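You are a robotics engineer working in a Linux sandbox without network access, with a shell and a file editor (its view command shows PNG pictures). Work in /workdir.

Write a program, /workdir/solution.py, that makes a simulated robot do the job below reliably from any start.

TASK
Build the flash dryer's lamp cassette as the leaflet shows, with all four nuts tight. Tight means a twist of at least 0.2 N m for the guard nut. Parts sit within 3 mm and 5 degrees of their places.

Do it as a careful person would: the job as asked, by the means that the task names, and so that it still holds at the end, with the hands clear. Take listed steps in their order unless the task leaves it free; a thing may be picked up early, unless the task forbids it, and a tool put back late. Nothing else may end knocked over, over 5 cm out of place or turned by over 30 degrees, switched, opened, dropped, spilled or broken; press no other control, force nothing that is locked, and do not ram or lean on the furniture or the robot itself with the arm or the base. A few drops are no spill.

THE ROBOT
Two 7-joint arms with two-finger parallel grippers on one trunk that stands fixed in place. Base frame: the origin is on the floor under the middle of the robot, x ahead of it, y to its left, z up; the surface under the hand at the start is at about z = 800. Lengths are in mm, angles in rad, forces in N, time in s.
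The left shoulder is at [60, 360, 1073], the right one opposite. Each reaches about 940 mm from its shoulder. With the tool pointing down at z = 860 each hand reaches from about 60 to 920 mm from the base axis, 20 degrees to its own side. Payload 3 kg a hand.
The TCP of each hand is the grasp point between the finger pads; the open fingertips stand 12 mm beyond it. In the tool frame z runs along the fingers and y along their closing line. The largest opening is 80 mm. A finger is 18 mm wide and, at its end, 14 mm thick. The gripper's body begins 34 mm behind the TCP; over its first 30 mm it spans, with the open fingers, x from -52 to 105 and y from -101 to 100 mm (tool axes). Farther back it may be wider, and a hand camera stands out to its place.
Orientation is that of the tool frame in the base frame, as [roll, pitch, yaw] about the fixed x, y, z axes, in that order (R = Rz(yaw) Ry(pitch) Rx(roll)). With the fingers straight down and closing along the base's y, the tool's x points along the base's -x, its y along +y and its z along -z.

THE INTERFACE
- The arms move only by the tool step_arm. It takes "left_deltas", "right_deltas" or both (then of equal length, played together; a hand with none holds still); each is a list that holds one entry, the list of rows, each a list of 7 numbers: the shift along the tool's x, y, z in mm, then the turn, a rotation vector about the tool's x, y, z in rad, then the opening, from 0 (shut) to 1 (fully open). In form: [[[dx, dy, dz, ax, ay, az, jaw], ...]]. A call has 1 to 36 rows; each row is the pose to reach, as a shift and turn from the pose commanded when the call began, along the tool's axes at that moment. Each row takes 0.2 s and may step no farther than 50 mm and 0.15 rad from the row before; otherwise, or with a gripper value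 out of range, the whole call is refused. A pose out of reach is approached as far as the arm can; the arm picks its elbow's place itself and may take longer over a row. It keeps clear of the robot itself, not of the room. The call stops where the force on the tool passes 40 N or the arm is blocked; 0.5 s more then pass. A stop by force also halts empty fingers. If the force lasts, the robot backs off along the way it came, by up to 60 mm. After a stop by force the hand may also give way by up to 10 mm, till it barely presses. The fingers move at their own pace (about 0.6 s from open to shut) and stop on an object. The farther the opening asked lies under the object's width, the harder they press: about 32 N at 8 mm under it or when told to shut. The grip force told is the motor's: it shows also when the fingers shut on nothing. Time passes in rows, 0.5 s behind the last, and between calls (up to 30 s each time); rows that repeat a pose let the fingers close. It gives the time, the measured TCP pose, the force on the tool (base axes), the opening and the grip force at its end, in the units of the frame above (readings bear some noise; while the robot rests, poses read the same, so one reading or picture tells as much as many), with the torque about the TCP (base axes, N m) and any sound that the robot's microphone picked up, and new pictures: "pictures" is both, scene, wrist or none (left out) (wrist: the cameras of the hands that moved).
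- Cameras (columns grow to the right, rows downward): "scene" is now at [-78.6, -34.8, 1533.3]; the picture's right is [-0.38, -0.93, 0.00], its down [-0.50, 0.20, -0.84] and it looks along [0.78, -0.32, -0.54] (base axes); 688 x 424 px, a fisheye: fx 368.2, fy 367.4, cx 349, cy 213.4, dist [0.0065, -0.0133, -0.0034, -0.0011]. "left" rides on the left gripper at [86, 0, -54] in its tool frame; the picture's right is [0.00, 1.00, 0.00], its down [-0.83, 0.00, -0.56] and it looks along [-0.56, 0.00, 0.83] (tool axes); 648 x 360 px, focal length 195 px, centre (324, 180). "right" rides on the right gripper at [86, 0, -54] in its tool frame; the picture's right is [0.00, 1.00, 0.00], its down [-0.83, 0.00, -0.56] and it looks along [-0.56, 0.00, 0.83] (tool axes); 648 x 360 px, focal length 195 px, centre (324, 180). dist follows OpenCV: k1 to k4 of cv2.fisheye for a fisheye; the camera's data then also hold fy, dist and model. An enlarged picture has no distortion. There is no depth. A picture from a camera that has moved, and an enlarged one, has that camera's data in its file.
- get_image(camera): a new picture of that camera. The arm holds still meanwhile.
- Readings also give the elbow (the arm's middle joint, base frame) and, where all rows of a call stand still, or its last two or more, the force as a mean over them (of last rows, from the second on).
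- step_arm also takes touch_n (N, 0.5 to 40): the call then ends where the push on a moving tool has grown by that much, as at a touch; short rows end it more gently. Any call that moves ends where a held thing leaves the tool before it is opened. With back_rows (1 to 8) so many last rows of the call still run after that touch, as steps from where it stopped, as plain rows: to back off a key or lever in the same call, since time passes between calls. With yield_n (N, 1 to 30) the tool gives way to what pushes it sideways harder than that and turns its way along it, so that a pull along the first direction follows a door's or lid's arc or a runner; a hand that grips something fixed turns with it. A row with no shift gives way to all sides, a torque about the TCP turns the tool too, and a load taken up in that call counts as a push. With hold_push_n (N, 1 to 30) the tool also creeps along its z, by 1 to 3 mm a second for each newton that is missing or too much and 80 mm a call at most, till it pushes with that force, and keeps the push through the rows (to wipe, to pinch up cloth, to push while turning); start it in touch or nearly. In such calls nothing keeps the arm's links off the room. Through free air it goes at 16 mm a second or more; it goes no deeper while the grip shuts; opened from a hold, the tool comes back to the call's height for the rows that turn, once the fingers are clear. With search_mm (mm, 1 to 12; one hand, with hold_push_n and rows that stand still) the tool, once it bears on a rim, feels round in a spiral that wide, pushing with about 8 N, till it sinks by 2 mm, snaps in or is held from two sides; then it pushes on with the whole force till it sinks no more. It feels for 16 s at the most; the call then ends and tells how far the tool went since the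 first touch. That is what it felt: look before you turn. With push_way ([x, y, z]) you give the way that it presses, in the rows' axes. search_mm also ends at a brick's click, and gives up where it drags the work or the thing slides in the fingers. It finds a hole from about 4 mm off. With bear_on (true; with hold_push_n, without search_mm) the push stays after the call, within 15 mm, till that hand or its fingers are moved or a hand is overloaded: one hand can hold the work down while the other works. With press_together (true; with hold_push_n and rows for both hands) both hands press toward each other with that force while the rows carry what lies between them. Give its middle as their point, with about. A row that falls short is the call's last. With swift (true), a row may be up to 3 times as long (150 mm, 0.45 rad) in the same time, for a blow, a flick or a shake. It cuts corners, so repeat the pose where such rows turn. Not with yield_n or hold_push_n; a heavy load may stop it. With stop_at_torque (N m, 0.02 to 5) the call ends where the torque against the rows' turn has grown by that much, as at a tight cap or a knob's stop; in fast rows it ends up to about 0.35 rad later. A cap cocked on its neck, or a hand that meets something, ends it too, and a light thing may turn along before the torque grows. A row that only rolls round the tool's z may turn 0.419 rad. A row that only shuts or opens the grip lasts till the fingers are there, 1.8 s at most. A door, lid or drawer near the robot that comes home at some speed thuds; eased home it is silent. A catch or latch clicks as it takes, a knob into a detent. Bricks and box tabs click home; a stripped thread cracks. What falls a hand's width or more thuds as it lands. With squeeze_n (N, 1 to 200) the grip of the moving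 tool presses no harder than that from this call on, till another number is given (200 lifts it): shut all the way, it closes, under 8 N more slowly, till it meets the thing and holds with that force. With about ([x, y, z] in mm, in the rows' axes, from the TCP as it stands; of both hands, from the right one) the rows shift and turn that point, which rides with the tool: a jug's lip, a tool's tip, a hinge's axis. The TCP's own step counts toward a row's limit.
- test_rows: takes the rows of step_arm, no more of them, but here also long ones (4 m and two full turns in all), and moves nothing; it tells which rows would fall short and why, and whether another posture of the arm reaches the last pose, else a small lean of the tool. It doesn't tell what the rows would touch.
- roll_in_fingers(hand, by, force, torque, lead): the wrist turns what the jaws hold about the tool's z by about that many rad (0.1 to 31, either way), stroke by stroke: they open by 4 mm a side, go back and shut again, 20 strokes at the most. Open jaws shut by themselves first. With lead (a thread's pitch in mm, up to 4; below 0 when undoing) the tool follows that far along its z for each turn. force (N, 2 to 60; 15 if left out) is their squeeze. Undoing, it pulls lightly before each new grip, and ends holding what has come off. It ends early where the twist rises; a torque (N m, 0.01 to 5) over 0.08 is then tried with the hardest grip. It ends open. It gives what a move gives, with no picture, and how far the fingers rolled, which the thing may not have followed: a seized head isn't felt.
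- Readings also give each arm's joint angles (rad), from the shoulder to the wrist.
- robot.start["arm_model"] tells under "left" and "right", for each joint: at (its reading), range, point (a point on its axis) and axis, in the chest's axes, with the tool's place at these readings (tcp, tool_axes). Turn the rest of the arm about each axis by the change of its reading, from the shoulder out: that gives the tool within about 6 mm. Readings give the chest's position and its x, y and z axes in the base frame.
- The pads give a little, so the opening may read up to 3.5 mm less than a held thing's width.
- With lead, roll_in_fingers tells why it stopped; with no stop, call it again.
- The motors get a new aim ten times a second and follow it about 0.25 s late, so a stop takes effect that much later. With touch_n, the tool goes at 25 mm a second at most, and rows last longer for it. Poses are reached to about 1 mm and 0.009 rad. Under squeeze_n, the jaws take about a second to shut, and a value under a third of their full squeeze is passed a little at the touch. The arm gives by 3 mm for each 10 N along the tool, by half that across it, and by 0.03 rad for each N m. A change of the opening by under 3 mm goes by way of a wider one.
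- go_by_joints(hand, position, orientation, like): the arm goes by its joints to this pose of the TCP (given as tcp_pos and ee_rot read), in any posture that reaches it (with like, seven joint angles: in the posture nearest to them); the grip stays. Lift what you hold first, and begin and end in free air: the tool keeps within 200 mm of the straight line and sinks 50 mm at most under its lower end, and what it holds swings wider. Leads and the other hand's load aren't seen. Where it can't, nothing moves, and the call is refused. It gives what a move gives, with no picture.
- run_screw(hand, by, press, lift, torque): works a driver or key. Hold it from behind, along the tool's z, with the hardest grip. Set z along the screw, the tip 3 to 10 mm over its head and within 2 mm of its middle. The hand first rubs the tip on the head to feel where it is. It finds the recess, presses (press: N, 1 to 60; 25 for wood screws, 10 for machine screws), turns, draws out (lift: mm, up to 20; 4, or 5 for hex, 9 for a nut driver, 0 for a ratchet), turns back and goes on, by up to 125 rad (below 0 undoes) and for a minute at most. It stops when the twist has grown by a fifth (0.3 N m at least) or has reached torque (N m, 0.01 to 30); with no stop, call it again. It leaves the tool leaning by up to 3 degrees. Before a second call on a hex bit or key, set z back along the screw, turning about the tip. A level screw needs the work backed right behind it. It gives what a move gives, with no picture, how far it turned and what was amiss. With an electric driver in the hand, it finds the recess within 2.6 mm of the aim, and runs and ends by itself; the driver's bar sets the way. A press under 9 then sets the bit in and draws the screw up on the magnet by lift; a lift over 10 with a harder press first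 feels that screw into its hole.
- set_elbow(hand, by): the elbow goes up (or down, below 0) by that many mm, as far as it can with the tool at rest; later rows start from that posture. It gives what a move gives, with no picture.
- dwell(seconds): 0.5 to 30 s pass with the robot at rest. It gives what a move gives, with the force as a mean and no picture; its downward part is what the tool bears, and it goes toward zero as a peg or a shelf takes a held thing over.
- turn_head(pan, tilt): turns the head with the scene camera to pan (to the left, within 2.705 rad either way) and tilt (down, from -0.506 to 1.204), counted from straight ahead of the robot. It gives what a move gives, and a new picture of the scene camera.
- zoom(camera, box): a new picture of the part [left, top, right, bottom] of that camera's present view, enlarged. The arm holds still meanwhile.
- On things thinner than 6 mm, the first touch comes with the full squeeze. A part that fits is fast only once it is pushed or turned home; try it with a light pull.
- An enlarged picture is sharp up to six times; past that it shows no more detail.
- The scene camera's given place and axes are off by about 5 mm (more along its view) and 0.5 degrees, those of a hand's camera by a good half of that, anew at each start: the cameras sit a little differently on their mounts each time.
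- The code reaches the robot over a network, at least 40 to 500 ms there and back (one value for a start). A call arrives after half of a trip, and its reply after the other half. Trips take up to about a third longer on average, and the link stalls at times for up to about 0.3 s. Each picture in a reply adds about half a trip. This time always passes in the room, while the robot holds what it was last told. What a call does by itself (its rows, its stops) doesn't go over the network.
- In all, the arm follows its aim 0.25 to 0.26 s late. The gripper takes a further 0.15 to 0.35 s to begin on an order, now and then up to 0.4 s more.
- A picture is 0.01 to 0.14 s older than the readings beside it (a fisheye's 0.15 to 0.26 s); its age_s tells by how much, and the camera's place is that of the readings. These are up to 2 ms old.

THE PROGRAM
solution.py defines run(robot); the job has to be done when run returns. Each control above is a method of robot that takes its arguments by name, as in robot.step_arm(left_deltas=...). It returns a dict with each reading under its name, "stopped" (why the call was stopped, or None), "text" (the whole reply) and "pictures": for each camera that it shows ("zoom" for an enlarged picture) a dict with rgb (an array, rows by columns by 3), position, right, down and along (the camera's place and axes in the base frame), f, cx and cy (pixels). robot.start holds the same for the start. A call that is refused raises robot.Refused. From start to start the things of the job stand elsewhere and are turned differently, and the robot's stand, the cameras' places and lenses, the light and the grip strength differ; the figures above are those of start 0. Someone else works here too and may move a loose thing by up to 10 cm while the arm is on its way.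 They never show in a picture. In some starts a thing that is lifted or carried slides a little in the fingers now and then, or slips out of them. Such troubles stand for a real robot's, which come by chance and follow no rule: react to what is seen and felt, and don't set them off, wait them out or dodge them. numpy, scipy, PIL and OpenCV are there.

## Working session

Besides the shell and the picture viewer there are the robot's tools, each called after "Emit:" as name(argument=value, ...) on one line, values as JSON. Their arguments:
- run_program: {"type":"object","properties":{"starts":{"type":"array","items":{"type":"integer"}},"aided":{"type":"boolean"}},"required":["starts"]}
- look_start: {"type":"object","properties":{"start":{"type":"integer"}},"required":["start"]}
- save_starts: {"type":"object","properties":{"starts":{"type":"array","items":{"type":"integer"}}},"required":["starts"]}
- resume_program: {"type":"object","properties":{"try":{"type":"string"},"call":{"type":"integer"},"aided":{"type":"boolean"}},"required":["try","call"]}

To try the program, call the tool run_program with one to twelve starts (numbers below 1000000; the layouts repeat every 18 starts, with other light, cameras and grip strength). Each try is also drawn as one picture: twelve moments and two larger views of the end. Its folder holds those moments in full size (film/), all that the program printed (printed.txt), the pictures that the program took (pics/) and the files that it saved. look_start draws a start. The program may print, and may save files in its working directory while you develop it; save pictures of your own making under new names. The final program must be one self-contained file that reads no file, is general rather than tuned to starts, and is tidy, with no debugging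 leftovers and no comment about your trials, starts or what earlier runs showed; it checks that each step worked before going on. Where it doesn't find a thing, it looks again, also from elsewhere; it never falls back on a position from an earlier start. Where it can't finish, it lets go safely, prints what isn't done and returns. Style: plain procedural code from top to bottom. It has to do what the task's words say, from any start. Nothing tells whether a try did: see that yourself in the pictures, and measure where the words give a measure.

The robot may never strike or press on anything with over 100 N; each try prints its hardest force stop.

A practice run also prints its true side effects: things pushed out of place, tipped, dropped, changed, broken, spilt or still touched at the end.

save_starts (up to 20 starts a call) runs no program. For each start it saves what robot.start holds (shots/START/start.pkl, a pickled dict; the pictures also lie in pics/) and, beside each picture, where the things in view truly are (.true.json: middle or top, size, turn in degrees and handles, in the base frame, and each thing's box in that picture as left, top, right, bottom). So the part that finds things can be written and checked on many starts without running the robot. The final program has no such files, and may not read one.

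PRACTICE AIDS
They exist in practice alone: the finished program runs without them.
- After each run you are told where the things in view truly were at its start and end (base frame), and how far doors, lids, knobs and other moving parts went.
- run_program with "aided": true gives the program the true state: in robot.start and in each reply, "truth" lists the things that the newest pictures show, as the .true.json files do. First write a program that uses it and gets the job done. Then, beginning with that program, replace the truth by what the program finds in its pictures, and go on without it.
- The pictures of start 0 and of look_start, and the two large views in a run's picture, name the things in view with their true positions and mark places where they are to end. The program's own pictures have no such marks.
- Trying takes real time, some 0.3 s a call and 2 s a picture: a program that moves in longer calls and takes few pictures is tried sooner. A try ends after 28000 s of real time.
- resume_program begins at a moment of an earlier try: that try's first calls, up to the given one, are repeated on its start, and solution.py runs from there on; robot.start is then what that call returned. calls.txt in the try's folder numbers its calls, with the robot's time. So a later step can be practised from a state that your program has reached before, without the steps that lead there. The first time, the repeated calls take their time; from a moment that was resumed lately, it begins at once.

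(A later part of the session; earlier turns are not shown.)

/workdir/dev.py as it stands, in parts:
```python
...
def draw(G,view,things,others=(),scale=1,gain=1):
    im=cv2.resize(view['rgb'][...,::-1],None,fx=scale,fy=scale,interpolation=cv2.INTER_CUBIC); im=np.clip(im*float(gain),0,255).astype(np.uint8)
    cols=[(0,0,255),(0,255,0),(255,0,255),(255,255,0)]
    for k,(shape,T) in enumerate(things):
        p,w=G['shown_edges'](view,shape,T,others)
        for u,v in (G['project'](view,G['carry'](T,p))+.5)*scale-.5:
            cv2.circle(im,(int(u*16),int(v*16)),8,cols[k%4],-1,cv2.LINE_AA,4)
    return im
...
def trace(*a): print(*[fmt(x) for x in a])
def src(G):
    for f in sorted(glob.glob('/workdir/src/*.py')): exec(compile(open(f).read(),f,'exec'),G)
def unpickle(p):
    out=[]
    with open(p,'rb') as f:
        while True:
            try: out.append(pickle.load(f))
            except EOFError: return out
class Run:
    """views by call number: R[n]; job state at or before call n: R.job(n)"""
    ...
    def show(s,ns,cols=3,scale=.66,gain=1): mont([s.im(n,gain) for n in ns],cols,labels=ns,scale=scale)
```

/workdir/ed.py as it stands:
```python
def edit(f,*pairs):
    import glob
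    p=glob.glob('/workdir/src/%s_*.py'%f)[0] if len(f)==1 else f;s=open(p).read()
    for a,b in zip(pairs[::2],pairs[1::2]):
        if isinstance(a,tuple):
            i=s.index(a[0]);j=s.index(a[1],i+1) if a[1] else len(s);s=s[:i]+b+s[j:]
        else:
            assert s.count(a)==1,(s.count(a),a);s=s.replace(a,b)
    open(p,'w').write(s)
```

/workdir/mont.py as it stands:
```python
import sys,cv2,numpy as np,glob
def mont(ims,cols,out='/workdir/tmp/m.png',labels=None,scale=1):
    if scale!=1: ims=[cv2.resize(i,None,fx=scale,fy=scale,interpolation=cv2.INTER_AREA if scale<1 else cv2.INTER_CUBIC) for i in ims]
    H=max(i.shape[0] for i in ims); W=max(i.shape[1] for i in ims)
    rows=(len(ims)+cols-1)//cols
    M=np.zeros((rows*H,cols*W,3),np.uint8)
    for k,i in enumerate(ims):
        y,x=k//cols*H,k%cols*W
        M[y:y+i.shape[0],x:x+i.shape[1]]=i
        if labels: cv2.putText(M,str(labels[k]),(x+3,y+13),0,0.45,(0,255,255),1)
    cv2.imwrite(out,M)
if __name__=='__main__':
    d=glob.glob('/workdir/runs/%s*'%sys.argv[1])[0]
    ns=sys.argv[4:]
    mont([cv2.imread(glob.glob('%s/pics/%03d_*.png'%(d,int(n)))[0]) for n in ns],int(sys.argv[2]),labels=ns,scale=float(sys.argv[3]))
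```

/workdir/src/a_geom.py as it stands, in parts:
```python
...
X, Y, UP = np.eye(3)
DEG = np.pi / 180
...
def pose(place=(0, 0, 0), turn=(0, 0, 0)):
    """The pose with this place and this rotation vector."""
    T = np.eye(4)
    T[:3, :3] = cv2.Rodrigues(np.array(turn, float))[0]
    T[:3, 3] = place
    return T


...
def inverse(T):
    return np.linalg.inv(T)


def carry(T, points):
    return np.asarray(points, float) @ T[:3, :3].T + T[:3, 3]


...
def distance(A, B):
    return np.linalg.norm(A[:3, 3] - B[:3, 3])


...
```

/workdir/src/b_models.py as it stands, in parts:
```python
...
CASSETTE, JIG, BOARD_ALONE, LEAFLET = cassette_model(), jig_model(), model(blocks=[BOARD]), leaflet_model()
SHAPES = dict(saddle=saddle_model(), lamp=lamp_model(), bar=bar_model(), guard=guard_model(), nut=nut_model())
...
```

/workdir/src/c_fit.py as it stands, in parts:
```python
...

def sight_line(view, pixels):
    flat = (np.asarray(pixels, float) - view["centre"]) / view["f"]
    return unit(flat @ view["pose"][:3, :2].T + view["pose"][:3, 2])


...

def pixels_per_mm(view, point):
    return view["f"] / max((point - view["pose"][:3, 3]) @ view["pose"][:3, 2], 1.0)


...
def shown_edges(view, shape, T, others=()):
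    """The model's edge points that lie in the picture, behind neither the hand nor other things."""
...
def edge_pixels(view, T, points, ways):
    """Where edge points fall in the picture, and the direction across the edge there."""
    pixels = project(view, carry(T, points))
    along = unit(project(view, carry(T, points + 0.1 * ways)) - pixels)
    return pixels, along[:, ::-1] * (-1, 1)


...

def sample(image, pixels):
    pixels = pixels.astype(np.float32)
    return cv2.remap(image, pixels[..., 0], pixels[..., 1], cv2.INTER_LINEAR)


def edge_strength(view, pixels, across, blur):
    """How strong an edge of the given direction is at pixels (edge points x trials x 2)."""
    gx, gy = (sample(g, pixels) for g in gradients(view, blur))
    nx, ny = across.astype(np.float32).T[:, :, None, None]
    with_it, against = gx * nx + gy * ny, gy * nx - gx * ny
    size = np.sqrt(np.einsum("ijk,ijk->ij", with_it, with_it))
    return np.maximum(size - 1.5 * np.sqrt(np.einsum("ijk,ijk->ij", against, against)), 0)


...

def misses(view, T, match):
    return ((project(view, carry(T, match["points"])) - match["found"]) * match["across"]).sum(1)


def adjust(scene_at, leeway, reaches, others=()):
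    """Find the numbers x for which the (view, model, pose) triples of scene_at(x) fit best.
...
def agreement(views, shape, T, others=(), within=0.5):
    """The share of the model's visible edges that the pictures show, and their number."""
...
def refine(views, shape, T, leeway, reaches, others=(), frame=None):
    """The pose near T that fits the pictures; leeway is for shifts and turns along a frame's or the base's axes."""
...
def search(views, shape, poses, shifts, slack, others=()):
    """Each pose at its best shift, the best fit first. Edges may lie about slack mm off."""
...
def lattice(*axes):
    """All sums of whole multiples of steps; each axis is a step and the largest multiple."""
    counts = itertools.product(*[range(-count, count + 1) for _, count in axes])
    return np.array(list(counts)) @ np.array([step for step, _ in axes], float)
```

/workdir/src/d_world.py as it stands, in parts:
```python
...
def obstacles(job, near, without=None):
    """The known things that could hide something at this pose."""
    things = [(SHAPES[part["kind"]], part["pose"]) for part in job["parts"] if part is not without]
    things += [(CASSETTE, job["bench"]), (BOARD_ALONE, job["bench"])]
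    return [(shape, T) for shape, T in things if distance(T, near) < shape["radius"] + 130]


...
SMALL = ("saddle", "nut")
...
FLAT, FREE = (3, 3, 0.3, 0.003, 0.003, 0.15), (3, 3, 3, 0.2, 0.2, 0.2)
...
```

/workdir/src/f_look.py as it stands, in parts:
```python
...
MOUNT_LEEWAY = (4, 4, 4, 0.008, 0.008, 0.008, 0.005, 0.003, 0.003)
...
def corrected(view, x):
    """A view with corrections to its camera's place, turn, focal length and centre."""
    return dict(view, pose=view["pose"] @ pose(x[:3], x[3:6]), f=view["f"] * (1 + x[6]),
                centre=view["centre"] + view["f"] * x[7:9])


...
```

View /workdir/runs/014_start3/film.png

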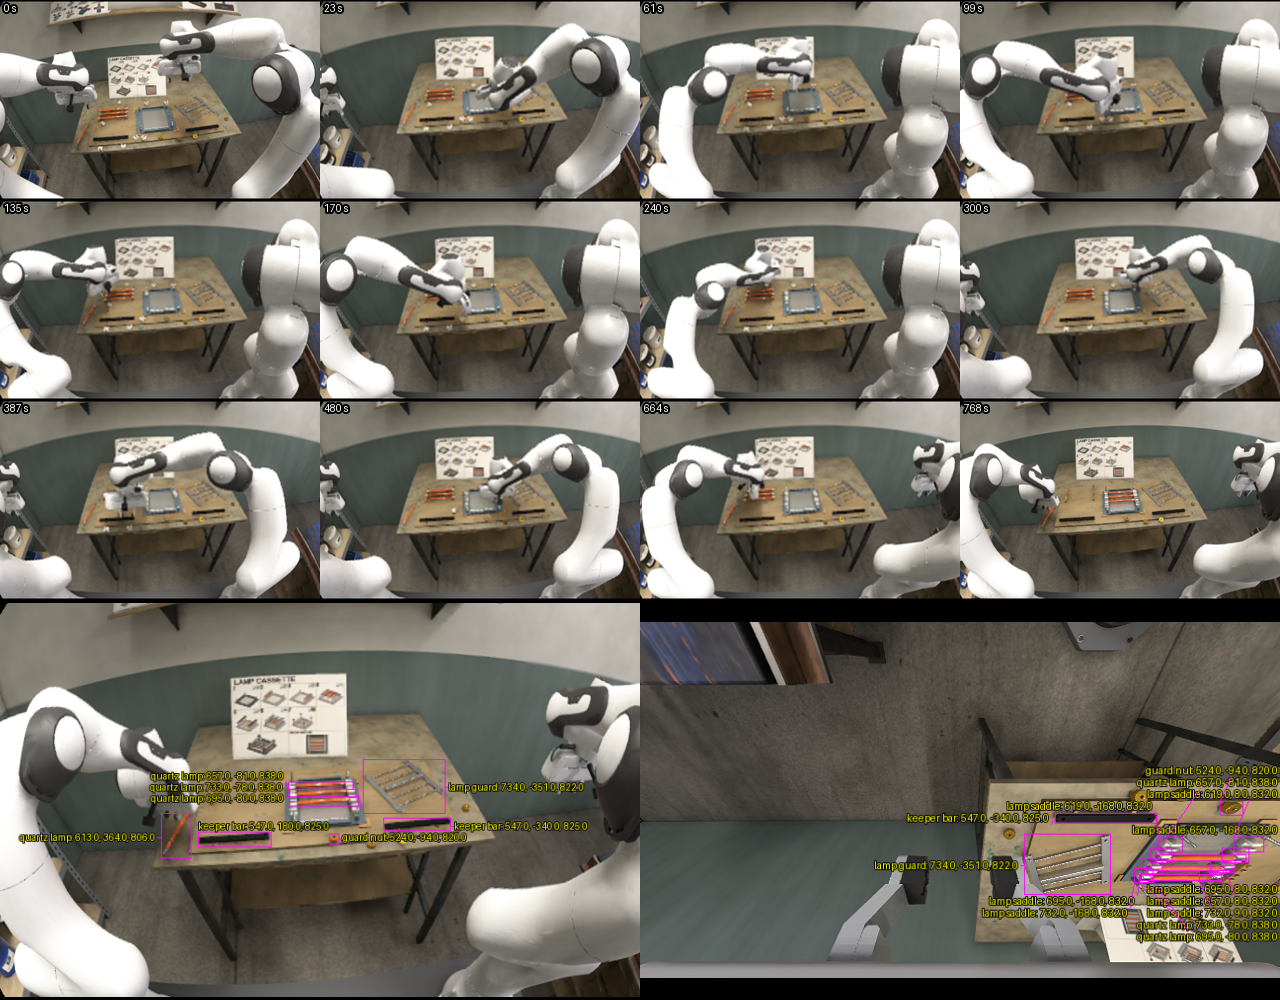

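```bash
cd /workdir && cat > t12.py <<'E'
from dev import *
src(globals())
R=Run(globals(),'014_start0')
T=pose((731.5,-29.6,837.8),-90*DEG*UP)
ims=[]
for n in (307,313,314,317,322,326):
    ims.append(draw(globals(),R[n],[(SHAPES['lamp'],T)] if n>320 else []))
mont(ims,2,labels=(307,313,314,317,322,326),scale=1)
E
python3 t12.py; tail -30 runs/014_start3/log.txt | cut -c1-190
```

```text
402 738   refit lamp <791.9 179.2 826.3 y90.3 t0.1> -> <792.4 179.0 825.9 y90.3 t0.1>
402 738    there? lamp <792.4 179.0 825.9 y90.3 t0.1> 0.85 151 0.93
402 738   travel left <792.4 181.5 928.3 y90.0 t179.9> -> <792.4 179.0 868.8 y90.3 t179.9> at (928 928 869 869) (792 792 792 792)
404 741   refit lamp <792.4 179.0 825.9 y90.3 t0.1> -> <792.4 179.1 826.4 y90.4 t0.8>
404 741    there? lamp <792.4 179.1 826.4 y90.4 t0.8> 0.96 124 0.83
404 741  replan (<792.4 179.1 830.4 y90.4 t179.2> <-0.0 0.0 4.0 y180.0 t180.0> 27.00 True 0.00)
406 745   at part (0.88 -0.74 -0.65) (0.00 -0.20 -0.30)
408 748   holding 11.90 18.30 (0.90 -0.20 -0.40)
408 748  put True <657.9 -79.1 836.8 y-89.6 t0.5> 0.00
408 748   travel left <792.6 178.7 840.3 y90.4 t179.2> -> <658.0 -79.8 873.0 y90.4 t179.5> at (875 875 875 875) (793 733 658 658)
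411 752   grip <0.7 0.0 3.5 y180.0 t180.0> -> <0.8 0.1 3.9 y179.9 t178.4> <0.8 0.1 3.9 y179.9 t178.4>
411 752    there? lamp <658.1 -78.3 870.1 y-89.6 t1.3> 0.93 152 0.68
411 752   bench (-0.48 -1.52 0.01) 6.85 (0.63 814)
414 754   grip <0.8 0.1 3.9 y179.9 t178.4> -> <0.7 0.1 4.2 y179.8 t178.2> <0.7 0.1 4.2 y179.8 t178.2>
414 754    there? lamp <656.6 -79.3 851.6 y-89.6 t0.6> 0.90 151 0.66
414 754   bench (-0.03 -0.14 0.00) 6.55 (0.61 616)
416 757   short (-0.07 -0.57 -1.11) (-0.20 0.40 2.10)
416 757   short (-0.07 -0.57 -1.11) (-0.20 0.40 2.10)
419 760   refit lamp <657.4 -80.7 836.8 y-89.6 t0.5> -> <657.3 -81.2 835.1 y-89.6 t1.0>
419 760    there? lamp <657.3 -81.2 835.1 y-89.6 t1.0> 0.91 114 0.79
419 760 STATE 8 open; real 797 cpu 55
419 760 PLAN left lamp <611.1 360.9 805.8 y165.1 t0.0> <611.1 360.9 812.8 y165.1 t180.0> 27.00 True 0.56
419 760   travel left <658.0 -81.1 866.9 y90.2 t178.0> -> <611.1 360.9 912.8 y165.1 t180.0> at (875 875 913 913) (658 658 611 611)
421 765   refit lamp <611.1 360.9 805.8 y165.1 t0.0> -> <613.4 363.1 802.1 y164.6 t1.7>
421 765    there? lamp <613.4 363.1 802.1 y164.6 t1.7> 0.84 149 0.94
421 765   travel left <613.9 361.9 912.7 y165.0 t179.9> -> <613.4 363.1 868.8 y165.1 t180.0> at (913 913 869 869) (614 614 613 613)
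423 768   refit lamp <613.4 363.1 802.1 y164.6 t1.7> -> <613.7 363.0 800.1 y164.6 t1.1>
423 768    there? lamp <613.7 363.0 800.1 y164.6 t1.1> 0.82 136 0.98
423 768  replan None
423 768 STATE 8 open; real 802 cpu 55
```

View /workdir/tmp/m.png

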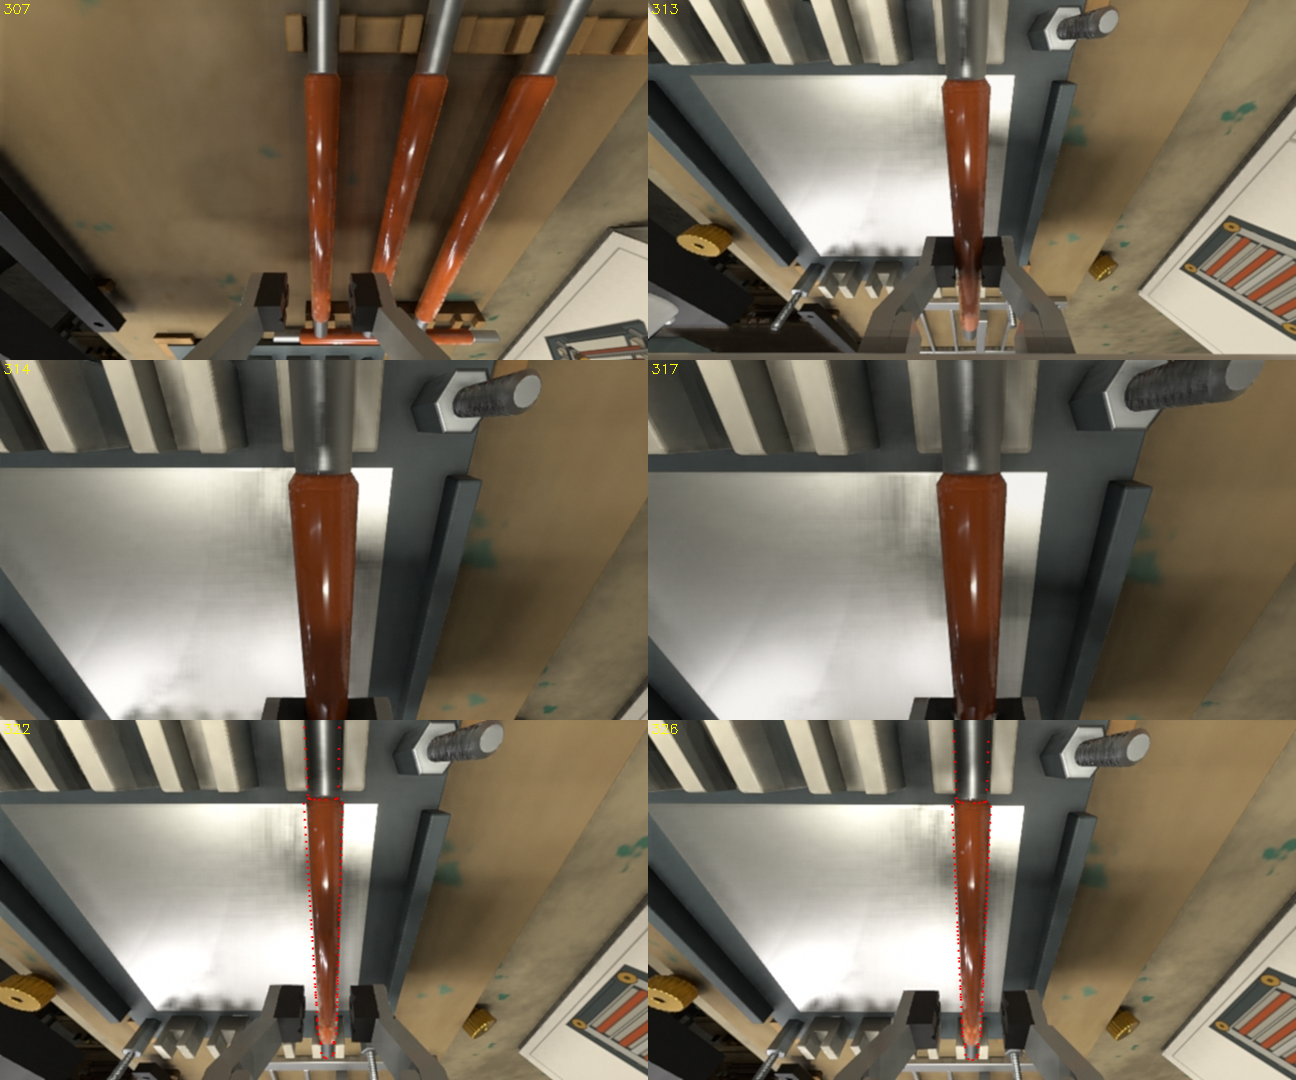

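```bash
cd /workdir && cat > t13.py <<'E'
from dev import *
import re
src(globals())
G=globals()
def P(s):
    m=re.match(r'<(\S+) (\S+) (\S+) y(\S+) t(\S+)>',s);return [float(x) for x in m.groups()]
cases=[]
for run in ('014_start0','014_start3','014_start13'):
    R=Run(G,run)
    for l in open(R.d+'/log.txt'):
        m=re.match(r'(\d+) \d+ +there\? (\w+) (<.*>) (\S+)',l)
        if not m: continue
        n=int(m[1]);x,y,z,yaw,t=P(m[3])
        if n not in R.V or R.V[n]['camera']=='scene' or t>4 or z>840 or R.V[n]['gap']<(18 if m[2]=='lamp' else 25):continue
        zs=dict(saddle=(812,824,832),lamp=(806.5,829,837.8))[m[2]]
        zt=min(zs,key=lambda q:abs(q-z-(2 if m[2]=='lamp' else 0)))
        job=[k for c,k in R.S if c<=n][-1]
        T=pose((x,y,zt),yaw*DEG*UP)
        oth=[(s,Q) for s,Q in obstacles(job,T) if not(s is SHAPES[m[2]] and distance(Q,T)<18)]
        cases.append((run,R[n],m[2],T,oth,job['bench'][2,3]-820))
print(len(cases))
def mk(f,sig=None):
    def gradients(view, blur):
        if blur not in view["slopes"]:
            rgb=view["rgb"].astype(np.float32)
            if sig is None:
                smooth = np.log(cv2.GaussianBlur(rgb, (0, 0), blur) + 25);norm=1
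            else:
                rgb=f(rgb);smooth=cv2.GaussianBlur(rgb,(0,0),blur);norm=cv2.blur(rgb,(sig,sig))+25
            view["slopes"][blur] = [cv2.Scharr(smooth, cv2.CV_32F, *d, scale=1 / 32)/norm for d in ((1, 0), (0, 1))]
        return view["slopes"][blur]
    return gradients
for name,g in (('log',mk(None)),('raw15',mk(lambda x:x,15)),('raw41',mk(lambda x:x,41)),('lin41',mk(lambda x:x*x/128,41)),('lin15',mk(lambda x:x*x/128,15))):
    G['gradients']=g;res={}
    for run,v,k,T,oth,bz in cases:
        v['slopes']={}
        F=refine([v],SHAPES[k],T,FREE if k in SMALL else (3,3,3,.03,.03,.1),(2.5,1.8,1.2,.8),oth)
        res.setdefault((k,run[4:],v['camera']),[]).append((F[2,3]-T[2,3]-bz,agreement([v],SHAPES[k],F,oth,.4)[0]))
    print(name)
    for k in sorted(res): a=np.array(res[k]);print('  ',k,len(a),'%.2f +- %.2f  agree %.2f'%(a[:,0].mean(),a[:,0].std(),a[:,1].mean()))
E
python3 t13.py
```

```text
162
log
   ('lamp', 'start0', 'left') 18 -2.89 +- 1.30  agree 0.79
   ('lamp', 'start13', 'left') 30 -1.81 +- 2.37  agree 0.77
   ('lamp', 'start3', 'left') 13 -1.41 +- 0.80  agree 0.85
   ('saddle', 'start0', 'left') 30 -0.96 +- 0.33  agree 0.91
   ('saddle', 'start0', 'right') 4 -0.75 +- 0.39  agree 0.87
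   ('saddle', 'start13', 'left') 27 -0.44 +- 0.51  agree 0.88
   ('saddle', 'start3', 'left') 14 -0.79 +- 0.32  agree 0.91
   ('saddle', 'start3', 'right') 26 0.52 +- 1.68  agree 0.86
raw15
   ('lamp', 'start0', 'left') 18 -2.06 +- 0.90  agree 0.79
   ('lamp', 'start13', 'left') 30 -0.69 +- 2.65  agree 0.78
   ('lamp', 'start3', 'left') 13 -1.19 +- 0.74  agree 0.84
   ('saddle', 'start0', 'left') 30 -1.12 +- 0.37  agree 0.92
   ('saddle', 'start0', 'right') 4 -0.86 +- 0.43  agree 0.86
   ('saddle', 'start13', 'left') 27 -0.62 +- 0.54  agree 0.88
   ('saddle', 'start3', 'left') 14 -0.89 +- 0.31  agree 0.90
   ('saddle', 'start3', 'right') 26 0.26 +- 1.65  agree 0.87
raw41
   ('lamp', 'start0', 'left') 18 -1.82 +- 0.76  agree 0.79
   ('lamp', 'start13', 'left') 30 -0.29 +- 2.62  agree 0.78
   ('lamp', 'start3', 'left') 13 -1.16 +- 0.80  agree 0.84
   ('saddle', 'start0', 'left') 30 -1.17 +- 0.40  agree 0.90
   ('saddle', 'start0', 'right') 4 -0.90 +- 0.46  agree 0.86
   ('saddle', 'start13', 'left') 27 -0.68 +- 0.53  agree 0.88
   ('saddle', 'start3', 'left') 14 -0.96 +- 0.31  agree 0.90
   ('saddle', 'start3', 'right') 26 0.21 +- 1.68  agree 0.86
lin41
   ('lamp', 'start0', 'left') 18 -1.26 +- 0.42  agree 0.78
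   ('lamp', 'start13', 'left') 30 0.95 +- 2.88  agree 0.76
   ('lamp', 'start3', 'left') 13 -1.02 +- 0.74  agree 0.79
   ('saddle', 'start0', 'left') 30 -1.34 +- 0.49  agree 0.90
   ('saddle', 'start0', 'right') 4 -0.99 +- 0.53  agree 0.87
   ('saddle', 'start13', 'left') 27 -0.95 +- 0.60  agree 0.88
   ('saddle', 'start3', 'left') 14 -0.79 +- 0.52  agree 0.91
   ('saddle', 'start3', 'right') 26 -0.13 +- 1.56  agree 0.87
lin15
   ('lamp', 'start0', 'left') 18 -1.60 +- 0.62  agree 0.79
   ('lamp', 'start13', 'left') 30 0.37 +- 2.75  agree 0.78
   ('lamp', 'start3', 'left') 13 -1.09 +- 0.81  agree 0.81
   ('saddle', 'start0', 'left') 30 -1.22 +- 0.45  agree 0.91
   ('saddle', 'start0', 'right') 4 -0.87 +- 0.46  agree 0.87
   ('saddle', 'start13', 'left') 27 -0.85 +- 0.57  agree 0.89
   ('saddle', 'start3', 'left') 14 -0.75 +- 0.53  agree 0.91
   ('saddle', 'start3', 'right') 26 0.02 +- 1.61  agree 0.87
```

```bash
cd /workdir && python3 - <<'E'
s=open('t13.py').read()
s=s.replace("        job=[k for","        if m[2]=='lamp' and zt>820: zt=837.8 if y<50 else 829\n        job=[k for")
s=s[:s.index("for name,g in")]+'''
old=match_edges
def mm(k,w):
    def match_edges(view, shape, T, reach, others=()):
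        m=old(view,shape,T,reach,others)
        if not len(m['points']): return m
        st=np.arange(-w,w+1)
        px=m['found'][:,None]+st[:,None]*m['across'][:,None]
        if 'grey' not in view['slopes']: view['slopes']['grey']=cv2.GaussianBlur(view['rgb'].mean(2).astype(np.float32),(0,0),1)+25
        s=edge_strength(view,px,m['across'],1.0)*sample(view['slopes']['grey'],px)**k+1e-9
        m['found']=m['found']+((s@st)/s.sum(1))[:,None]*m['across']
        return m
    return match_edges
for name,g,me in (('log',mk(None),old),('raw41',mk(lambda x:x,41),old),('lin41',mk(lambda x:x*x/128,41),old),('c1 3',mk(None),mm(1,3)),('c2 3',mk(None),mm(2,3)),('c2 4',mk(None),mm(2,4)),('c2 2',mk(None),mm(2,2))):
    G['gradients']=g;G['match_edges']=me;res={}
    for run,v,k,T,oth,bz in cases:
        v['slopes']={}
        F=refine([v],SHAPES[k],T,FREE if k in SMALL else (3,3,3,.03,.03,.1),(2.5,1.8,1.2,.8),oth)
        res.setdefault((k,run[9:],v['camera'][0]),[]).append((F[2,3]-T[2,3]-bz,agreement([v],SHAPES[k],F,oth,.4)[0],np.degrees(np.arccos(min(F[2,2],1)))))
    print(name,*['| %s %.2f+-%.2f a%.2f t%.1f'%(k[0][0]+k[1]+k[2],np.median(a[:,0]),a[:,0].std(),a[:,1].mean(),a[:,2].mean()) for k in sorted(res) for a in [np.array(res[k])]])
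'''
open('t13.py','w').write(s)
E
python3 t13.py
```

```text
162
log | l0l -2.97+-1.30 a0.79 t0.9 | l13l -4.07+-1.74 a0.73 t0.5 | l3l -1.56+-0.80 a0.85 t0.8 | s0l -0.90+-0.33 a0.91 t1.0 | s0r -0.81+-0.39 a0.87 t1.0 | s13l -0.39+-0.51 a0.88 t1.1 | s3l -0.69+-0.32 a0.91 t0.8 | s3r 0.13+-1.68 a0.86 t1.9
raw41 | l0l -1.71+-0.76 a0.79 t0.9 | l13l -2.57+-1.01 a0.78 t0.7 | l3l -0.80+-0.80 a0.84 t0.7 | s0l -1.15+-0.40 a0.90 t1.0 | s0r -1.05+-0.46 a0.86 t1.0 | s13l -0.59+-0.53 a0.88 t1.1 | s3l -0.95+-0.31 a0.90 t0.9 | s3r -0.22+-1.68 a0.86 t1.8
lin41 | l0l -1.18+-0.42 a0.78 t0.6 | l13l -1.23+-0.36 a0.76 t0.6 | l3l -0.77+-0.74 a0.79 t0.6 | s0l -1.24+-0.49 a0.90 t0.9 | s0r -1.16+-0.53 a0.87 t0.9 | s13l -0.68+-0.60 a0.88 t1.2 | s3l -0.83+-0.52 a0.91 t1.4 | s3r -0.47+-1.56 a0.87 t1.8
c1 3 | l0l -1.89+-1.11 a0.75 t0.9 | l13l -2.52+-0.94 a0.74 t0.6 | l3l -1.28+-0.88 a0.78 t0.8 | s0l -1.26+-0.45 a0.91 t1.0 | s0r -1.09+-0.45 a0.86 t1.0 | s13l -0.64+-0.50 a0.88 t1.3 | s3l -0.90+-0.37 a0.90 t1.1 | s3r -0.33+-1.69 a0.86 t1.9
c2 3 | l0l -1.03+-0.69 a0.76 t0.5 | l13l -1.40+-0.40 a0.74 t0.6 | l3l -1.59+-1.40 a0.76 t0.7 | s0l -1.45+-0.52 a0.90 t0.9 | s0r -1.32+-0.39 a0.89 t1.0 | s13l -0.82+-0.52 a0.89 t1.2 | s3l -1.10+-0.40 a0.90 t1.0 | s3r -0.58+-1.68 a0.87 t1.8
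c2 4 | l0l -1.17+-0.78 a0.73 t0.6 | l13l -1.37+-0.35 a0.72 t0.5 | l3l -1.77+-1.72 a0.69 t0.7 | s0l -1.50+-0.59 a0.90 t0.8 | s0r -1.36+-0.59 a0.85 t1.2 | s13l -0.92+-0.50 a0.88 t1.2 | s3l -1.23+-0.45 a0.89 t1.2 | s3r -0.65+-1.69 a0.86 t1.7
c2 2 | l0l -1.10+-0.72 a0.78 t0.6 | l13l -1.95+-0.75 a0.78 t0.7 | l3l -0.85+-1.18 a0.83 t0.6 | s0l -1.27+-0.44 a0.91 t1.0 | s0r -1.29+-0.53 a0.86 t1.0 | s13l -0.62+-0.52 a0.87 t1.1 | s3l -1.04+-0.32 a0.88 t0.8 | s3r -0.45+-1.67 a0.87 t1.8
```

```bash
cd /workdir && python3 - <<'E'
from ed import edit
edit('c',('def sight_line','def pixels_per_mm'),'',
('def gradients','def sample'),'''def gradients(view, blur, linear=False):
    """Slopes along columns and rows of the picture's log colours, or of its light itself."""
    if (blur, linear) not in view["slopes"]:
        smooth = cv2.GaussianBlur(view["rgb"].astype(np.float32) ** (2 if linear else 1), (0, 0), blur)
        smooth = smooth if linear else np.log(smooth + 25)
        view["slopes"][blur, linear] = [cv2.Scharr(smooth, cv2.CV_32F, *d, scale=1 / 32) for d in ((1, 0), (0, 1))]
    return view["slopes"][blur, linear]


''',
'def edge_strength(view, pixels, across, blur):','def edge_strength(view, pixels, across, linear):',
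'in gradients(view, blur))','in gradients(view, 1.0, linear))',
('def match_edges','def misses'),'''def match_edges(view, shape, T, reach, others=()):
    """Pair the model's edge points with the picture's edges within reach (mm) of them.

    Log colours tell which edge it is. The light itself tells where it lies, since lenses blur that evenly.
    """
    points, ways = shown_edges(view, shape, T, others)
    if len(points) == 0:
        return dict(points=points, found=np.zeros((0, 2)), across=np.zeros((0, 2)), weight=np.zeros(0), reach=1)
    pixels, across = edge_pixels(view, T, points, ways)
    reach = max(2.0, reach * pixels_per_mm(view, carry(T, points.mean(0))))
    steps, each = np.arange(-int(reach) - 3, int(reach) + 4), np.arange(len(points))
    trials = pixels[:, None] + steps[:, None] * across[:, None]
    strength, light = (edge_strength(view, trials, across, linear) for linear in (False, True))
    middle = strength[:, 3:-3]
    merit = (middle >= strength[:, 2:-4]) * (middle > strength[:, 4:-2]) * middle / (middle + 0.04)
    best = (merit * np.exp(-(steps[3:-3] / reach) ** 2)).argmax(1)
    top = best + 3
    for _ in range(2):
        top = top + np.argmax([light[each, top + k] for k in (-1, 0, 1)], axis=0) - 1
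    left, middle, right = (light[each, top + k] for k in (-1, 0, 1))
    offset = steps[top] + np.clip(0.5 * (right - left) / np.maximum(2 * middle - left - right, 1e-6), -0.5, 0.5)
    return dict(points=points, found=pixels + offset[:, None] * across, across=across, weight=merit[each, best],
                reach=reach)


''')
s=open('t13.py').read()
i=s.index("for name,g,me in");j=s.index("\n",i)
s=s[:i]+"for name,g,me in (('new',gradients,old),):"+s[j:]
open('t13.py','w').write(s)
E
python3 t13.py; grep -h 'calibrated\|^[0-9]* [0-9]* scene' runs/014_*/log.txt | cut -c1-220
```

```text
162
new | l0l -1.07+-0.50 a0.77 t0.5 | l13l -1.08+-0.44 a0.75 t0.5 | l3l -0.76+-0.89 a0.76 t0.6 | s0l -1.19+-0.51 a0.90 t0.9 | s0r -1.06+-0.53 a0.85 t1.0 | s13l -0.79+-0.57 a0.86 t1.2 | s3l -0.75+-0.35 a0.88 t0.9 | s3r -0.47+-1.68 a0.86 t1.7
16 33 calibrated right (-1.38 1.68 -3.19) (-1.45 2.44 -2.27 0.96 1.39 -1.27) <673.9 -30.6 820.1 y0.3 t0.3> ((0.84 875) (0.77 974) (0.86 855) (0.91 912))
26 65 calibrated left (1.39 0.63 4.23) (-7.64 1.20 -1.64 2.40 0.31 0.20) <675.1 -29.5 819.8 y0.0 t0.3> ((0.78 833) (0.73 990) (0.87 839) (0.84 968))
29 75 scene (6.83 2.89 -0.44) (-0.09 5.42 1.95 -0.05 0.04 -0.03) (0.83 1041)
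16 39 calibrated right (1.47 -1.07 -4.01) (-4.19 5.80 7.30 3.47 0.93 2.02) <673.4 -30.3 819.9 y-0.1 t0.1> ((0.80 847) (0.66 959) (0.86 889) (0.82 943))
26 74 calibrated left (-0.42 -1.10 -7.87) (-4.05 4.03 1.35 2.95 -0.71 2.71) <675.7 -30.3 819.1 y-0.1 t0.1> ((0.80 870) (0.77 1003) (0.86 874) (0.83 953))
29 85 scene (0.91 2.53 -0.20) (0.34 -1.68 -2.63 0.68 0.01 -0.02) (0.81 1040)
16 34 calibrated right (1.27 0.26 -1.13) (-2.70 -5.10 4.34 7.65 0.21 6.24) <674.4 -79.3 818.8 y-0.6 t0.5> ((0.75 858) (0.67 984) (0.87 885) (0.82 961))
26 67 calibrated left (1.23 1.72 -1.49) (-4.56 -1.15 -10.78 1.68 -0.10 6.69) <675.7 -81.0 818.8 y0.3 t0.5> ((0.77 857) (0.81 1002) (0.89 833) (0.88 942))
29 78 scene (4.54 -6.33 1.52) (0.25 -10.83 -3.63 1.24 0.00 -0.09) (0.82 1058)
```

```bash
cd /workdir && python3 - <<'E'
from ed import edit
edit('d','FLAT, FREE = (3, 3, 0.3, 0.003, 0.003, 0.15)','FLAT, FREE = (3, 3, 1e-3, 1e-5, 1e-5, 0.15)')
E
cat > t14.py <<'E'
from dev import *
src(globals())
G=globals()
for run,y in (('014_start0',-30),('014_start3',-80),('014_start13',-30)):
    R=Run(G,run)
    for hand in ('right','left'):
        views=[R[n] for n in R.V if n<27 and R.V[n]['camera']==hand]
        rough = search(views, CASSETTE, [pose((679,y+3,820),(0,0,.005))], lattice(((3, 0, 0), 8), ((0, 3, 0), 8)), 6)[0]
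        bench_at=lambda x: rough @ pose(x[9:12], x[12] * UP)
        x = adjust(lambda x: [(corrected(view, x), CASSETTE, bench_at(x)) for view in views],
               (*MOUNT_LEEWAY, 6, 6, 2, 0.02), (8, 7, 6, 5, 4, 3, 2, 1.5, 1, 1))
        views = [corrected(view, x) for view in views]
        trace(run,hand, x[:3], x[3:9] * 1000, bench_at(x), [agreement([v], CASSETTE, bench_at(x))[0] for v in views])
E
python3 t14.py
```

```text
014_start0 right (-1.02 2.12 -3.03) (-0.49 0.68 0.03 0.72 1.54 0.38) <674.0 -30.6 819.8 y0.1 t0.0> (0.82 0.71 0.86 0.89)
014_start0 left (1.01 1.11 4.67) (-5.27 2.17 -3.48 0.41 -0.89 0.47) <675.2 -29.5 819.6 y0.1 t0.0> (0.76 0.77 0.87 0.85)
014_start3 right (0.76 -0.25 -0.72) (-1.76 -2.22 1.06 1.66 0.59 1.70) <674.1 -79.3 819.6 y-0.3 t0.0> (0.80 0.67 0.86 0.82)
014_start3 left (1.44 0.94 -1.47) (-3.56 -4.16 -6.62 -0.43 -1.64 0.82) <675.5 -80.9 819.4 y0.1 t0.0> (0.77 0.81 0.90 0.87)
014_start13 right (1.89 -0.84 -3.63) (-2.60 4.34 7.82 0.88 1.56 1.84) <673.5 -30.3 819.8 y-0.2 t0.0> (0.77 0.65 0.85 0.78)
014_start13 left (-0.78 -0.78 -7.35) (-1.44 5.38 0.42 -0.58 -1.10 1.51) <675.8 -30.2 819.1 y0.0 t0.0> (0.76 0.70 0.85 0.81)
```

```bash
cd /workdir && python3 - <<'E'
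from dev import *
for run in ('014_start0','014_start3','014_start13'):
    S=unpickle('runs/'+run+'/states.pkl')
    for c,k in S[::5]: print(run,c,k['offsets'])
E
grep -v 'travel\|there?' runs/014_start3/log.txt | grep 'PLAN\|replan\| put\|aside\|!' | cut -c1-170 | head -70
```

```text
014_start0 30 {'left': array([ 0.16,  0.32, -0.17]), 'right': array([-0.7 , -0.61,  0.02])}
014_start0 109 {'left': array([ 0.37,  0.29, -0.15]), 'right': array([-0.7 , -0.61,  0.02])}
014_start0 197 {'left': array([0.09, 0.17, 0.08]), 'right': array([-0.99, -0.47,  0.1 ])}
014_start0 278 {'left': array([ 0.35,  0.22, -0.09]), 'right': array([-0.85, -0.47,  0.09])}
014_start0 360 {'left': array([ 0.24,  0.26, -0.03]), 'right': array([-0.85, -0.47,  0.09])}
014_start3 30 {'left': array([ 0.37, -0.22, -0.16]), 'right': array([-0.73,  0.82, -0.01])}
014_start3 114 {'left': array([ 0.52, -0.61, -0.31]), 'right': array([-0.73,  0.82, -0.01])}
014_start3 205 {'left': array([ 0.59, -0.66, -0.13]), 'right': array([-0.96,  1.12,  0.13])}
014_start3 292 {'left': array([ 0.59, -0.66, -0.13]), 'right': array([-0.97,  1.15,  0.07])}
014_start3 362 {'left': array([ 0.18, -0.52,  0.  ]), 'right': array([-0.97,  1.07, -0.02])}
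014_start13 30 {'left': array([ 0.52,  0.06, -0.2 ]), 'right': array([-1.19,  0.02, -0.09])}
014_start13 119 {'left': array([ 0.87,  0.14, -0.21]), 'right': array([-1.19,  0.02, -0.09])}
014_start13 217 {'left': array([ 0.76,  0.19, -0.19]), 'right': array([-1.19,  0.02, -0.09])}
014_start13 295 {'left': array([ 0.63,  0.21, -0.38]), 'right': array([-1.19,  0.02, -0.09])}
014_start13 390 {'left': array([ 0.64,  0.08, -0.36]), 'right': array([-1.19,  0.02, -0.09])}
37 78 PLAN left saddle <525.9 -6.0 823.9 y148.5 t0.7> <525.8 -6.0 830.9 y58.5 t179.3> 34.00 True 0.53
41 102  replan (<525.3 -5.3 829.3 y58.1 t177.7> <0.0 0.0 7.0 y90.0 t180.0> 34.00 True 0.04)
45 109  put True <732.3 7.4 830.3 y90.3 t0.5> 0.03
51 120     ! step_arm touch 3 
52 124     ! step_arm the left tool went since the first touch: [-1.9, 0.7, -8.9] stopped in row 2 (left hand): it sank and bears again, or is held from two sides; the co
53 125     ! step_arm touch 1 
56 128 PLAN left saddle <666.7 233.5 822.4 y133.4 t0.5> <666.8 233.5 829.4 y43.4 t179.5> 34.00 True 0.05
60 138  replan (<667.1 233.8 829.3 y43.9 t179.2> <0.0 0.0 7.0 y90.0 t180.0> 34.00 True 0.06)
64 144  put True <696.8 6.9 830.6 y90.3 t0.5> 0.03
70 155     ! step_arm touch 2 
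71 161     ! step_arm the left tool went since the first touch: [-1.2, 0.6, 0.2] stopped in row 2 (left hand): it sank and bears again, or is held from two sides; the com
72 162     ! step_arm touch 1 
75 165 PLAN left saddle <533.5 36.9 824.0 y24.7 t0.7> <533.2 37.4 830.9 y114.6 t175.5> 34.00 True 0.11
79 173  replan (<533.3 38.3 833.3 y113.9 t177.3> <0.0 0.0 10.0 y90.0 t180.0> 34.00 True 0.64)
84 182  put True <658.9 7.0 830.9 y90.3 t0.5> 0.03
90 191     ! step_arm touch 2 
91 195     ! step_arm the left tool went since the first touch: [-1.4, 0.4, -9.0] stopped in row 2 (left hand): it sank and bears again, or is held from two sides; the co
92 196     ! step_arm touch 1 
95 199 PLAN left saddle <657.9 7.7 832.4 y90.7 t5.6> <657.2 7.7 839.4 y-179.3 t174.4> 34.00 True 0.09
99 205  replan (<656.4 7.4 837.8 y-179.3 t179.0> <0.0 0.0 7.0 y90.0 t180.0> 34.00 True 0.09)
103 211  put True <659.1 7.7 830.9 y90.4 t0.5> 0.03
109 218     ! step_arm touch 2 
110 222     ! step_arm the left tool went since the first touch: [-1.8, 0.2, -8.9] stopped in row 2 (left hand): it sank and bears again, or is held from two sides; the c
114 226 PLAN left saddle <871.5 139.7 811.0 y102.7 t1.2> <869.7 139.8 817.8 y1.0 t164.9> 38.19 True 2.64
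118 237  replan (<873.1 139.3 817.8 y12.7 t160.0> <-0.0 0.0 7.0 y90.0 t160.0> 34.00 True 1.84)
123 247  put True <620.9 7.2 831.2 y90.4 t0.5> 1.06
130 260     ! step_arm touch 2 
131 266     ! step_arm the left tool went since the first touch: [-2.1, 0.5, -8.8] stopped in row 2 (left hand): it sank and bears again, or is held from two sides; the c
132 267     ! step_arm touch 1 
135 270 PLAN right saddle <808.4 -173.0 822.0 y12.7 t1.0> <808.3 -173.1 832.0 y-53.3 t179.0> 42.38 True 3.59
140 286  replan (<807.0 -172.3 832.1 y-54.8 t173.9> <0.0 0.0 10.0 y90.0 t175.0> 42.38 True 3.22)
144 293  put True <736.3 -167.7 830.3 y90.4 t0.5> 0.06
150 304     ! step_arm touch 3 
151 310     ! step_arm the right tool went since the first touch: [-3.9, 1.5, -8.9] stopped in row 2 (right hand): it sank and bears again, or is held from two sides; the
152 312     ! step_arm touch 1 
155 314 PLAN right saddle <825.2 -42.2 821.5 y21.2 t1.4> <824.9 -44.6 828.1 y-92.3 t159.9> 42.38 True 5.18
159 324  replan (<823.5 -41.6 829.2 y-94.7 t163.6> <0.0 0.0 7.0 y90.0 t165.0> 42.38 True 4.86)
163 331  put True <697.0 -167.7 830.7 y-89.6 t0.5> 1.10
165 336  put False <606.6 95.2 824.2 y149.9 t6.9> 5.95
168 346     ! step_arm touch 9 
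168 346   aside (-0.44 0.35 0.63)
171 349 PLAN right saddle <604.8 95.0 822.8 y150.3 t1.7> <604.9 95.2 829.8 y-119.7 t178.3> 34.00 True 0.01
175 355  replan (<604.6 94.3 830.0 y-120.0 t177.7> <0.0 0.0 7.0 y90.0 t180.0> 34.00 True 0.02)
179 361  put True <696.3 -167.6 830.7 y90.4 t0.5> 0.01
185 370     ! step_arm touch 2 
186 375     ! step_arm the right tool went since the first touch: [-3.1, 1.2, -9.0] stopped in row 2 (right hand): it sank and bears again, or is held from two sides; the
187 377     ! step_arm touch 1 
190 380 PLAN right saddle <484.0 105.2 815.2 y6.3 t62.0> <487.1 105.1 821.4 y-176.9 t153.0> 38.00 False 7.65
194 390  replan (<494.3 108.9 816.7 y-179.2 t161.3> <0.0 0.0 10.0 y180.0 t135.0> 38.00 False 8.44)
199 399  put False <607.1 95.3 825.0 y60.0 t15.0> 7.37
202 409     ! step_arm touch 12
202 409   aside (-0.43 -0.19 -0.93)
205 411 PLAN right saddle <485.7 232.7 810.5 y42.1 t90.6> <482.1 233.0 816.6 y-5.8 t149.4> 38.00 False 9.99
209 425  replan (<479.7 236.6 816.9 y-6.3 t144.9> <-0.0 0.0 10.0 y180.0 t125.0> 38.00 False 10.37)
213 433  put False <607.1 150.3 825.5 y15.0 t20.0> 8.28
215 440  put False <607.1 150.5 825.8 y15.3 t23.8> 8.70
218 445     ! step_arm touch 8 
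218 445   aside (0.33 0.49 0.38)
221 448 PLAN right saddle <601.1 149.7 823.1 y14.5 t1.2> <600.9 149.6 830.1 y-75.5 t178.8> 34.00 True 0.01
225 458  replan (<599.6 149.1 829.8 y-75.5 t179.6> <0.0 0.0 7.0 y90.0 t180.0> 34.00 True 0.01)
229 464  put True <658.7 -167.5 831.0 y90.4 t0.5> 0.01
234 474     ! step_arm touch 1 
235 475     ! step_arm touch 3 
236 480     ! step_arm the right tool went since the first touch: [-3.0, 0.0, -8.9] stopped in row 2 (right hand): it sank and bears again, or is held from two sides; the
237 481     ! step_arm touch 1 
240 484 PLAN right saddle <656.8 -166.1 833.5 y89.9 t1.6> <657.0 -166.1 840.5 y179.9 t178.4> 34.00 True 0.02
244 490  replan (<655.9 -166.5 838.1 y179.7 t179.1> <0.0 0.0 7.0 y90.0 t180.0> 34.00 True 0.02)
248 496  put True <659.7 -166.7 831.0 y90.3 t0.5> 0.01
254 503     ! step_arm touch 2 
255 509     ! step_arm the right tool went since the first touch: [-3.6, 0.2, -8.9] stopped in row 2 (right hand): it sank and bears again, or is held from two sides; the
```

```bash
cd /workdir && cat > t15.py <<'E'
from dev import *
import re
src(globals())
G=globals()
def P(s):
    m=re.match(r'<(\S+) (\S+) (\S+) y(\S+) t(\S+)>',s);return [float(x) for x in m.groups()]
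def uncorrect(v,x):
    f=v['f']/(1+x[6]);return dict(v,pose=v['pose']@inverse(pose(x[:3],x[3:6])),f=f,centre=v['centre']-f*x[7:9])
def sad(d):
    L,W,H,g,f,B=np.array([10,12,12,5.4,0.8,-12])+d
    profile = [(-W, B), (W, B), (W, H), (g, H), (g, f), (-g, f), (-g, H), (-W, H)]
    return profile,L
def warp_s(p,d):
    q=p.copy()
    q[:,0]*= (10+d[0])/10
    q[:,1]=np.sign(p[:,1])*np.interp(abs(p[:,1]),[0,5.4,12],[0,5.4+d[3],12+d[1]])
    q[:,2]=np.interp(p[:,2],[-12,.8,12],[-12+d[5],.8+d[4],12+d[2]]);return q
def warp_l(p,d):
    q=p.copy();r=np.hypot(p[:,1],p[:,2]);k=np.where(r>6,(6.5+d[0])/6.5,(5+d[1])/5)
    q[:,1:]*=k[:,None];q[:,0]=np.sign(p[:,0])*np.interp(abs(p[:,0]),[0,76.3,100],[0,76.3+d[2],100+d[3]]);return q
from scipy.optimize import least_squares
for run,y0 in (('014_start0',-30),('014_start3',-80),('014_start13',-30)):
    R=Run(G,run);X_={};BZ={}
    for hand in ('right','left'):
        views=[R[n] for n in R.V if n<27 and R.V[n]['camera']==hand]
        rough = search(views, CASSETTE, [pose((679,y0+3,820),(0,0,.005))], lattice(((3, 0, 0), 8), ((0, 3, 0), 8)), 6)[0]
        bench_at=lambda x: rough @ pose(x[9:12], x[12] * UP)
        x = adjust(lambda x: [(corrected(view, x), CASSETTE, bench_at(x)) for view in views],(*MOUNT_LEEWAY, 6, 6, 2, 0.02), (8, 7, 6, 5, 4, 3, 2, 1.5, 1, 1))
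        X_[hand]=x[:9];BZ[hand]=bench_at(x)[2,3]-820
    res={}
    for l in open(R.d+'/log.txt'):
        m=re.match(r'(\d+) \d+ +there\? (\w+) (<.*>) (\S+)',l)
        if not m: continue
        n=int(m[1]);x,y,z,yaw,t=P(m[3]);k=m[2]
        if n not in R.V or R.V[n]['camera']=='scene' or t>4 or z>840 or R.V[n]['gap']<(18 if k=='lamp' else 25):continue
        zt=min(dict(saddle=(812,824,832),lamp=(806.5,829,837.8))[k],key=lambda q:abs(q-z-(2 if k=='lamp' else 0)))
        if k=='lamp' and zt>820: zt=837.8 if y<50 else 829
        job=[j for c,j in R.S if c<=n][-1];h=R.V[n]['camera']
        v=corrected(uncorrect(R[n],job['corrections'][h]),X_[h])
        T=pose((x,y,zt+BZ[h]),yaw*DEG*UP);S=SHAPES[k]
        oth=[(s,Q) for s,Q in obstacles(job,T) if not(s is S and distance(Q,T)<18)]
        F=refine([v],S,T,FREE if k in SMALL else (3,3,3,.03,.03,.1),(2.5,1.8,1.2,.8),oth)
        mt=match_edges(v,S,F,.8,oth);w=warp_s if k=='saddle' else warp_l
        f=lambda p:np.r_[misses(v,T@pose((p[0],p[1],0),(0,0,p[2]/100)),dict(mt,points=w(mt['points'],p[3:])))*mt['weight'],p[3:]*np.array([1,1,1,1,1,30])*.3]
        p=least_squares(f,np.zeros(9),loss='soft_l1',f_scale=.3).x
        res.setdefault((k,h),[]).append([F[2,3]-T[2,3],*p[3:]])
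    for k,a in res.items(): print(run,k,len(a),np.median(a,0),np.std(a,0))
E
python3 t15.py
```

```text
014_start0 ('saddle', 'left') 30 [-1.18 -0.07 -0.47 -0.27 -0.03  0.1   0.  ] [0.52 0.07 0.16 0.46 0.13 0.31 0.  ]
014_start0 ('saddle', 'right') 4 [-1.34 -0.11 -0.24 -0.22 -0.03  0.52 -0.  ] [0.45 0.12 0.2  0.34 0.07 0.66 0.  ]
014_start0 ('lamp', 'left') 18 [-0.98 -0.12  0.59 -0.24 -0.46  0.    0.  ] [0.49 0.06 0.39 0.85 0.79 0.   0.  ]
014_start3 ('saddle', 'left') 14 [-1.29 -0.08 -0.41 -0.19  0.03  0.04  0.  ] [0.42 0.03 0.17 0.39 0.16 0.5  0.  ]
014_start3 ('saddle', 'right') 26 [-1.17 -0.06 -0.42 -0.18 -0.06  0.17 -0.  ] [1.65 0.17 0.26 1.32 0.14 0.82 0.  ]
014_start3 ('lamp', 'left') 13 [-1.14 -0.18 -0.08  0.37 -0.02  0.    0.  ] [0.82 0.26 0.21 0.37 0.28 0.   0.  ]
014_start13 ('saddle', 'left') 27 [-0.88 -0.04 -0.5  -0.04  0.02  0.07 -0.  ] [0.6  0.06 0.15 0.53 0.14 0.26 0.  ]
014_start13 ('lamp', 'left') 30 [-1.23 -0.13  0.6   0.17 -0.6   0.    0.  ] [0.44 0.09 0.45 0.68 0.71 0.   0.  ]
```

```bash
cd /workdir && python3 - <<'E'
from dev import *
src(globals())
R=Run(globals(),'014_start3')
R.show([41,47,49,55,79,86],2,1)
E
```

```text
Traceback (most recent call last):
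  File "<stdin>", line 4, in <module>
  File "/workdir/dev.py", line 57, in show
    def show(s,ns,cols=3,scale=.66,gain=1): mont([s.im(n,gain) for n in ns],cols,labels=ns,scale=scale)
                                                  ~~~~^^^^^^^^
  File "/workdir/dev.py", line 53, in im
    def im(s,n,gain=1): return np.clip(cv2.imread(s.V[n]['path'])*float(gain),0,255).astype('uint8')
                                                  ~~~^^^
KeyError: 55
```

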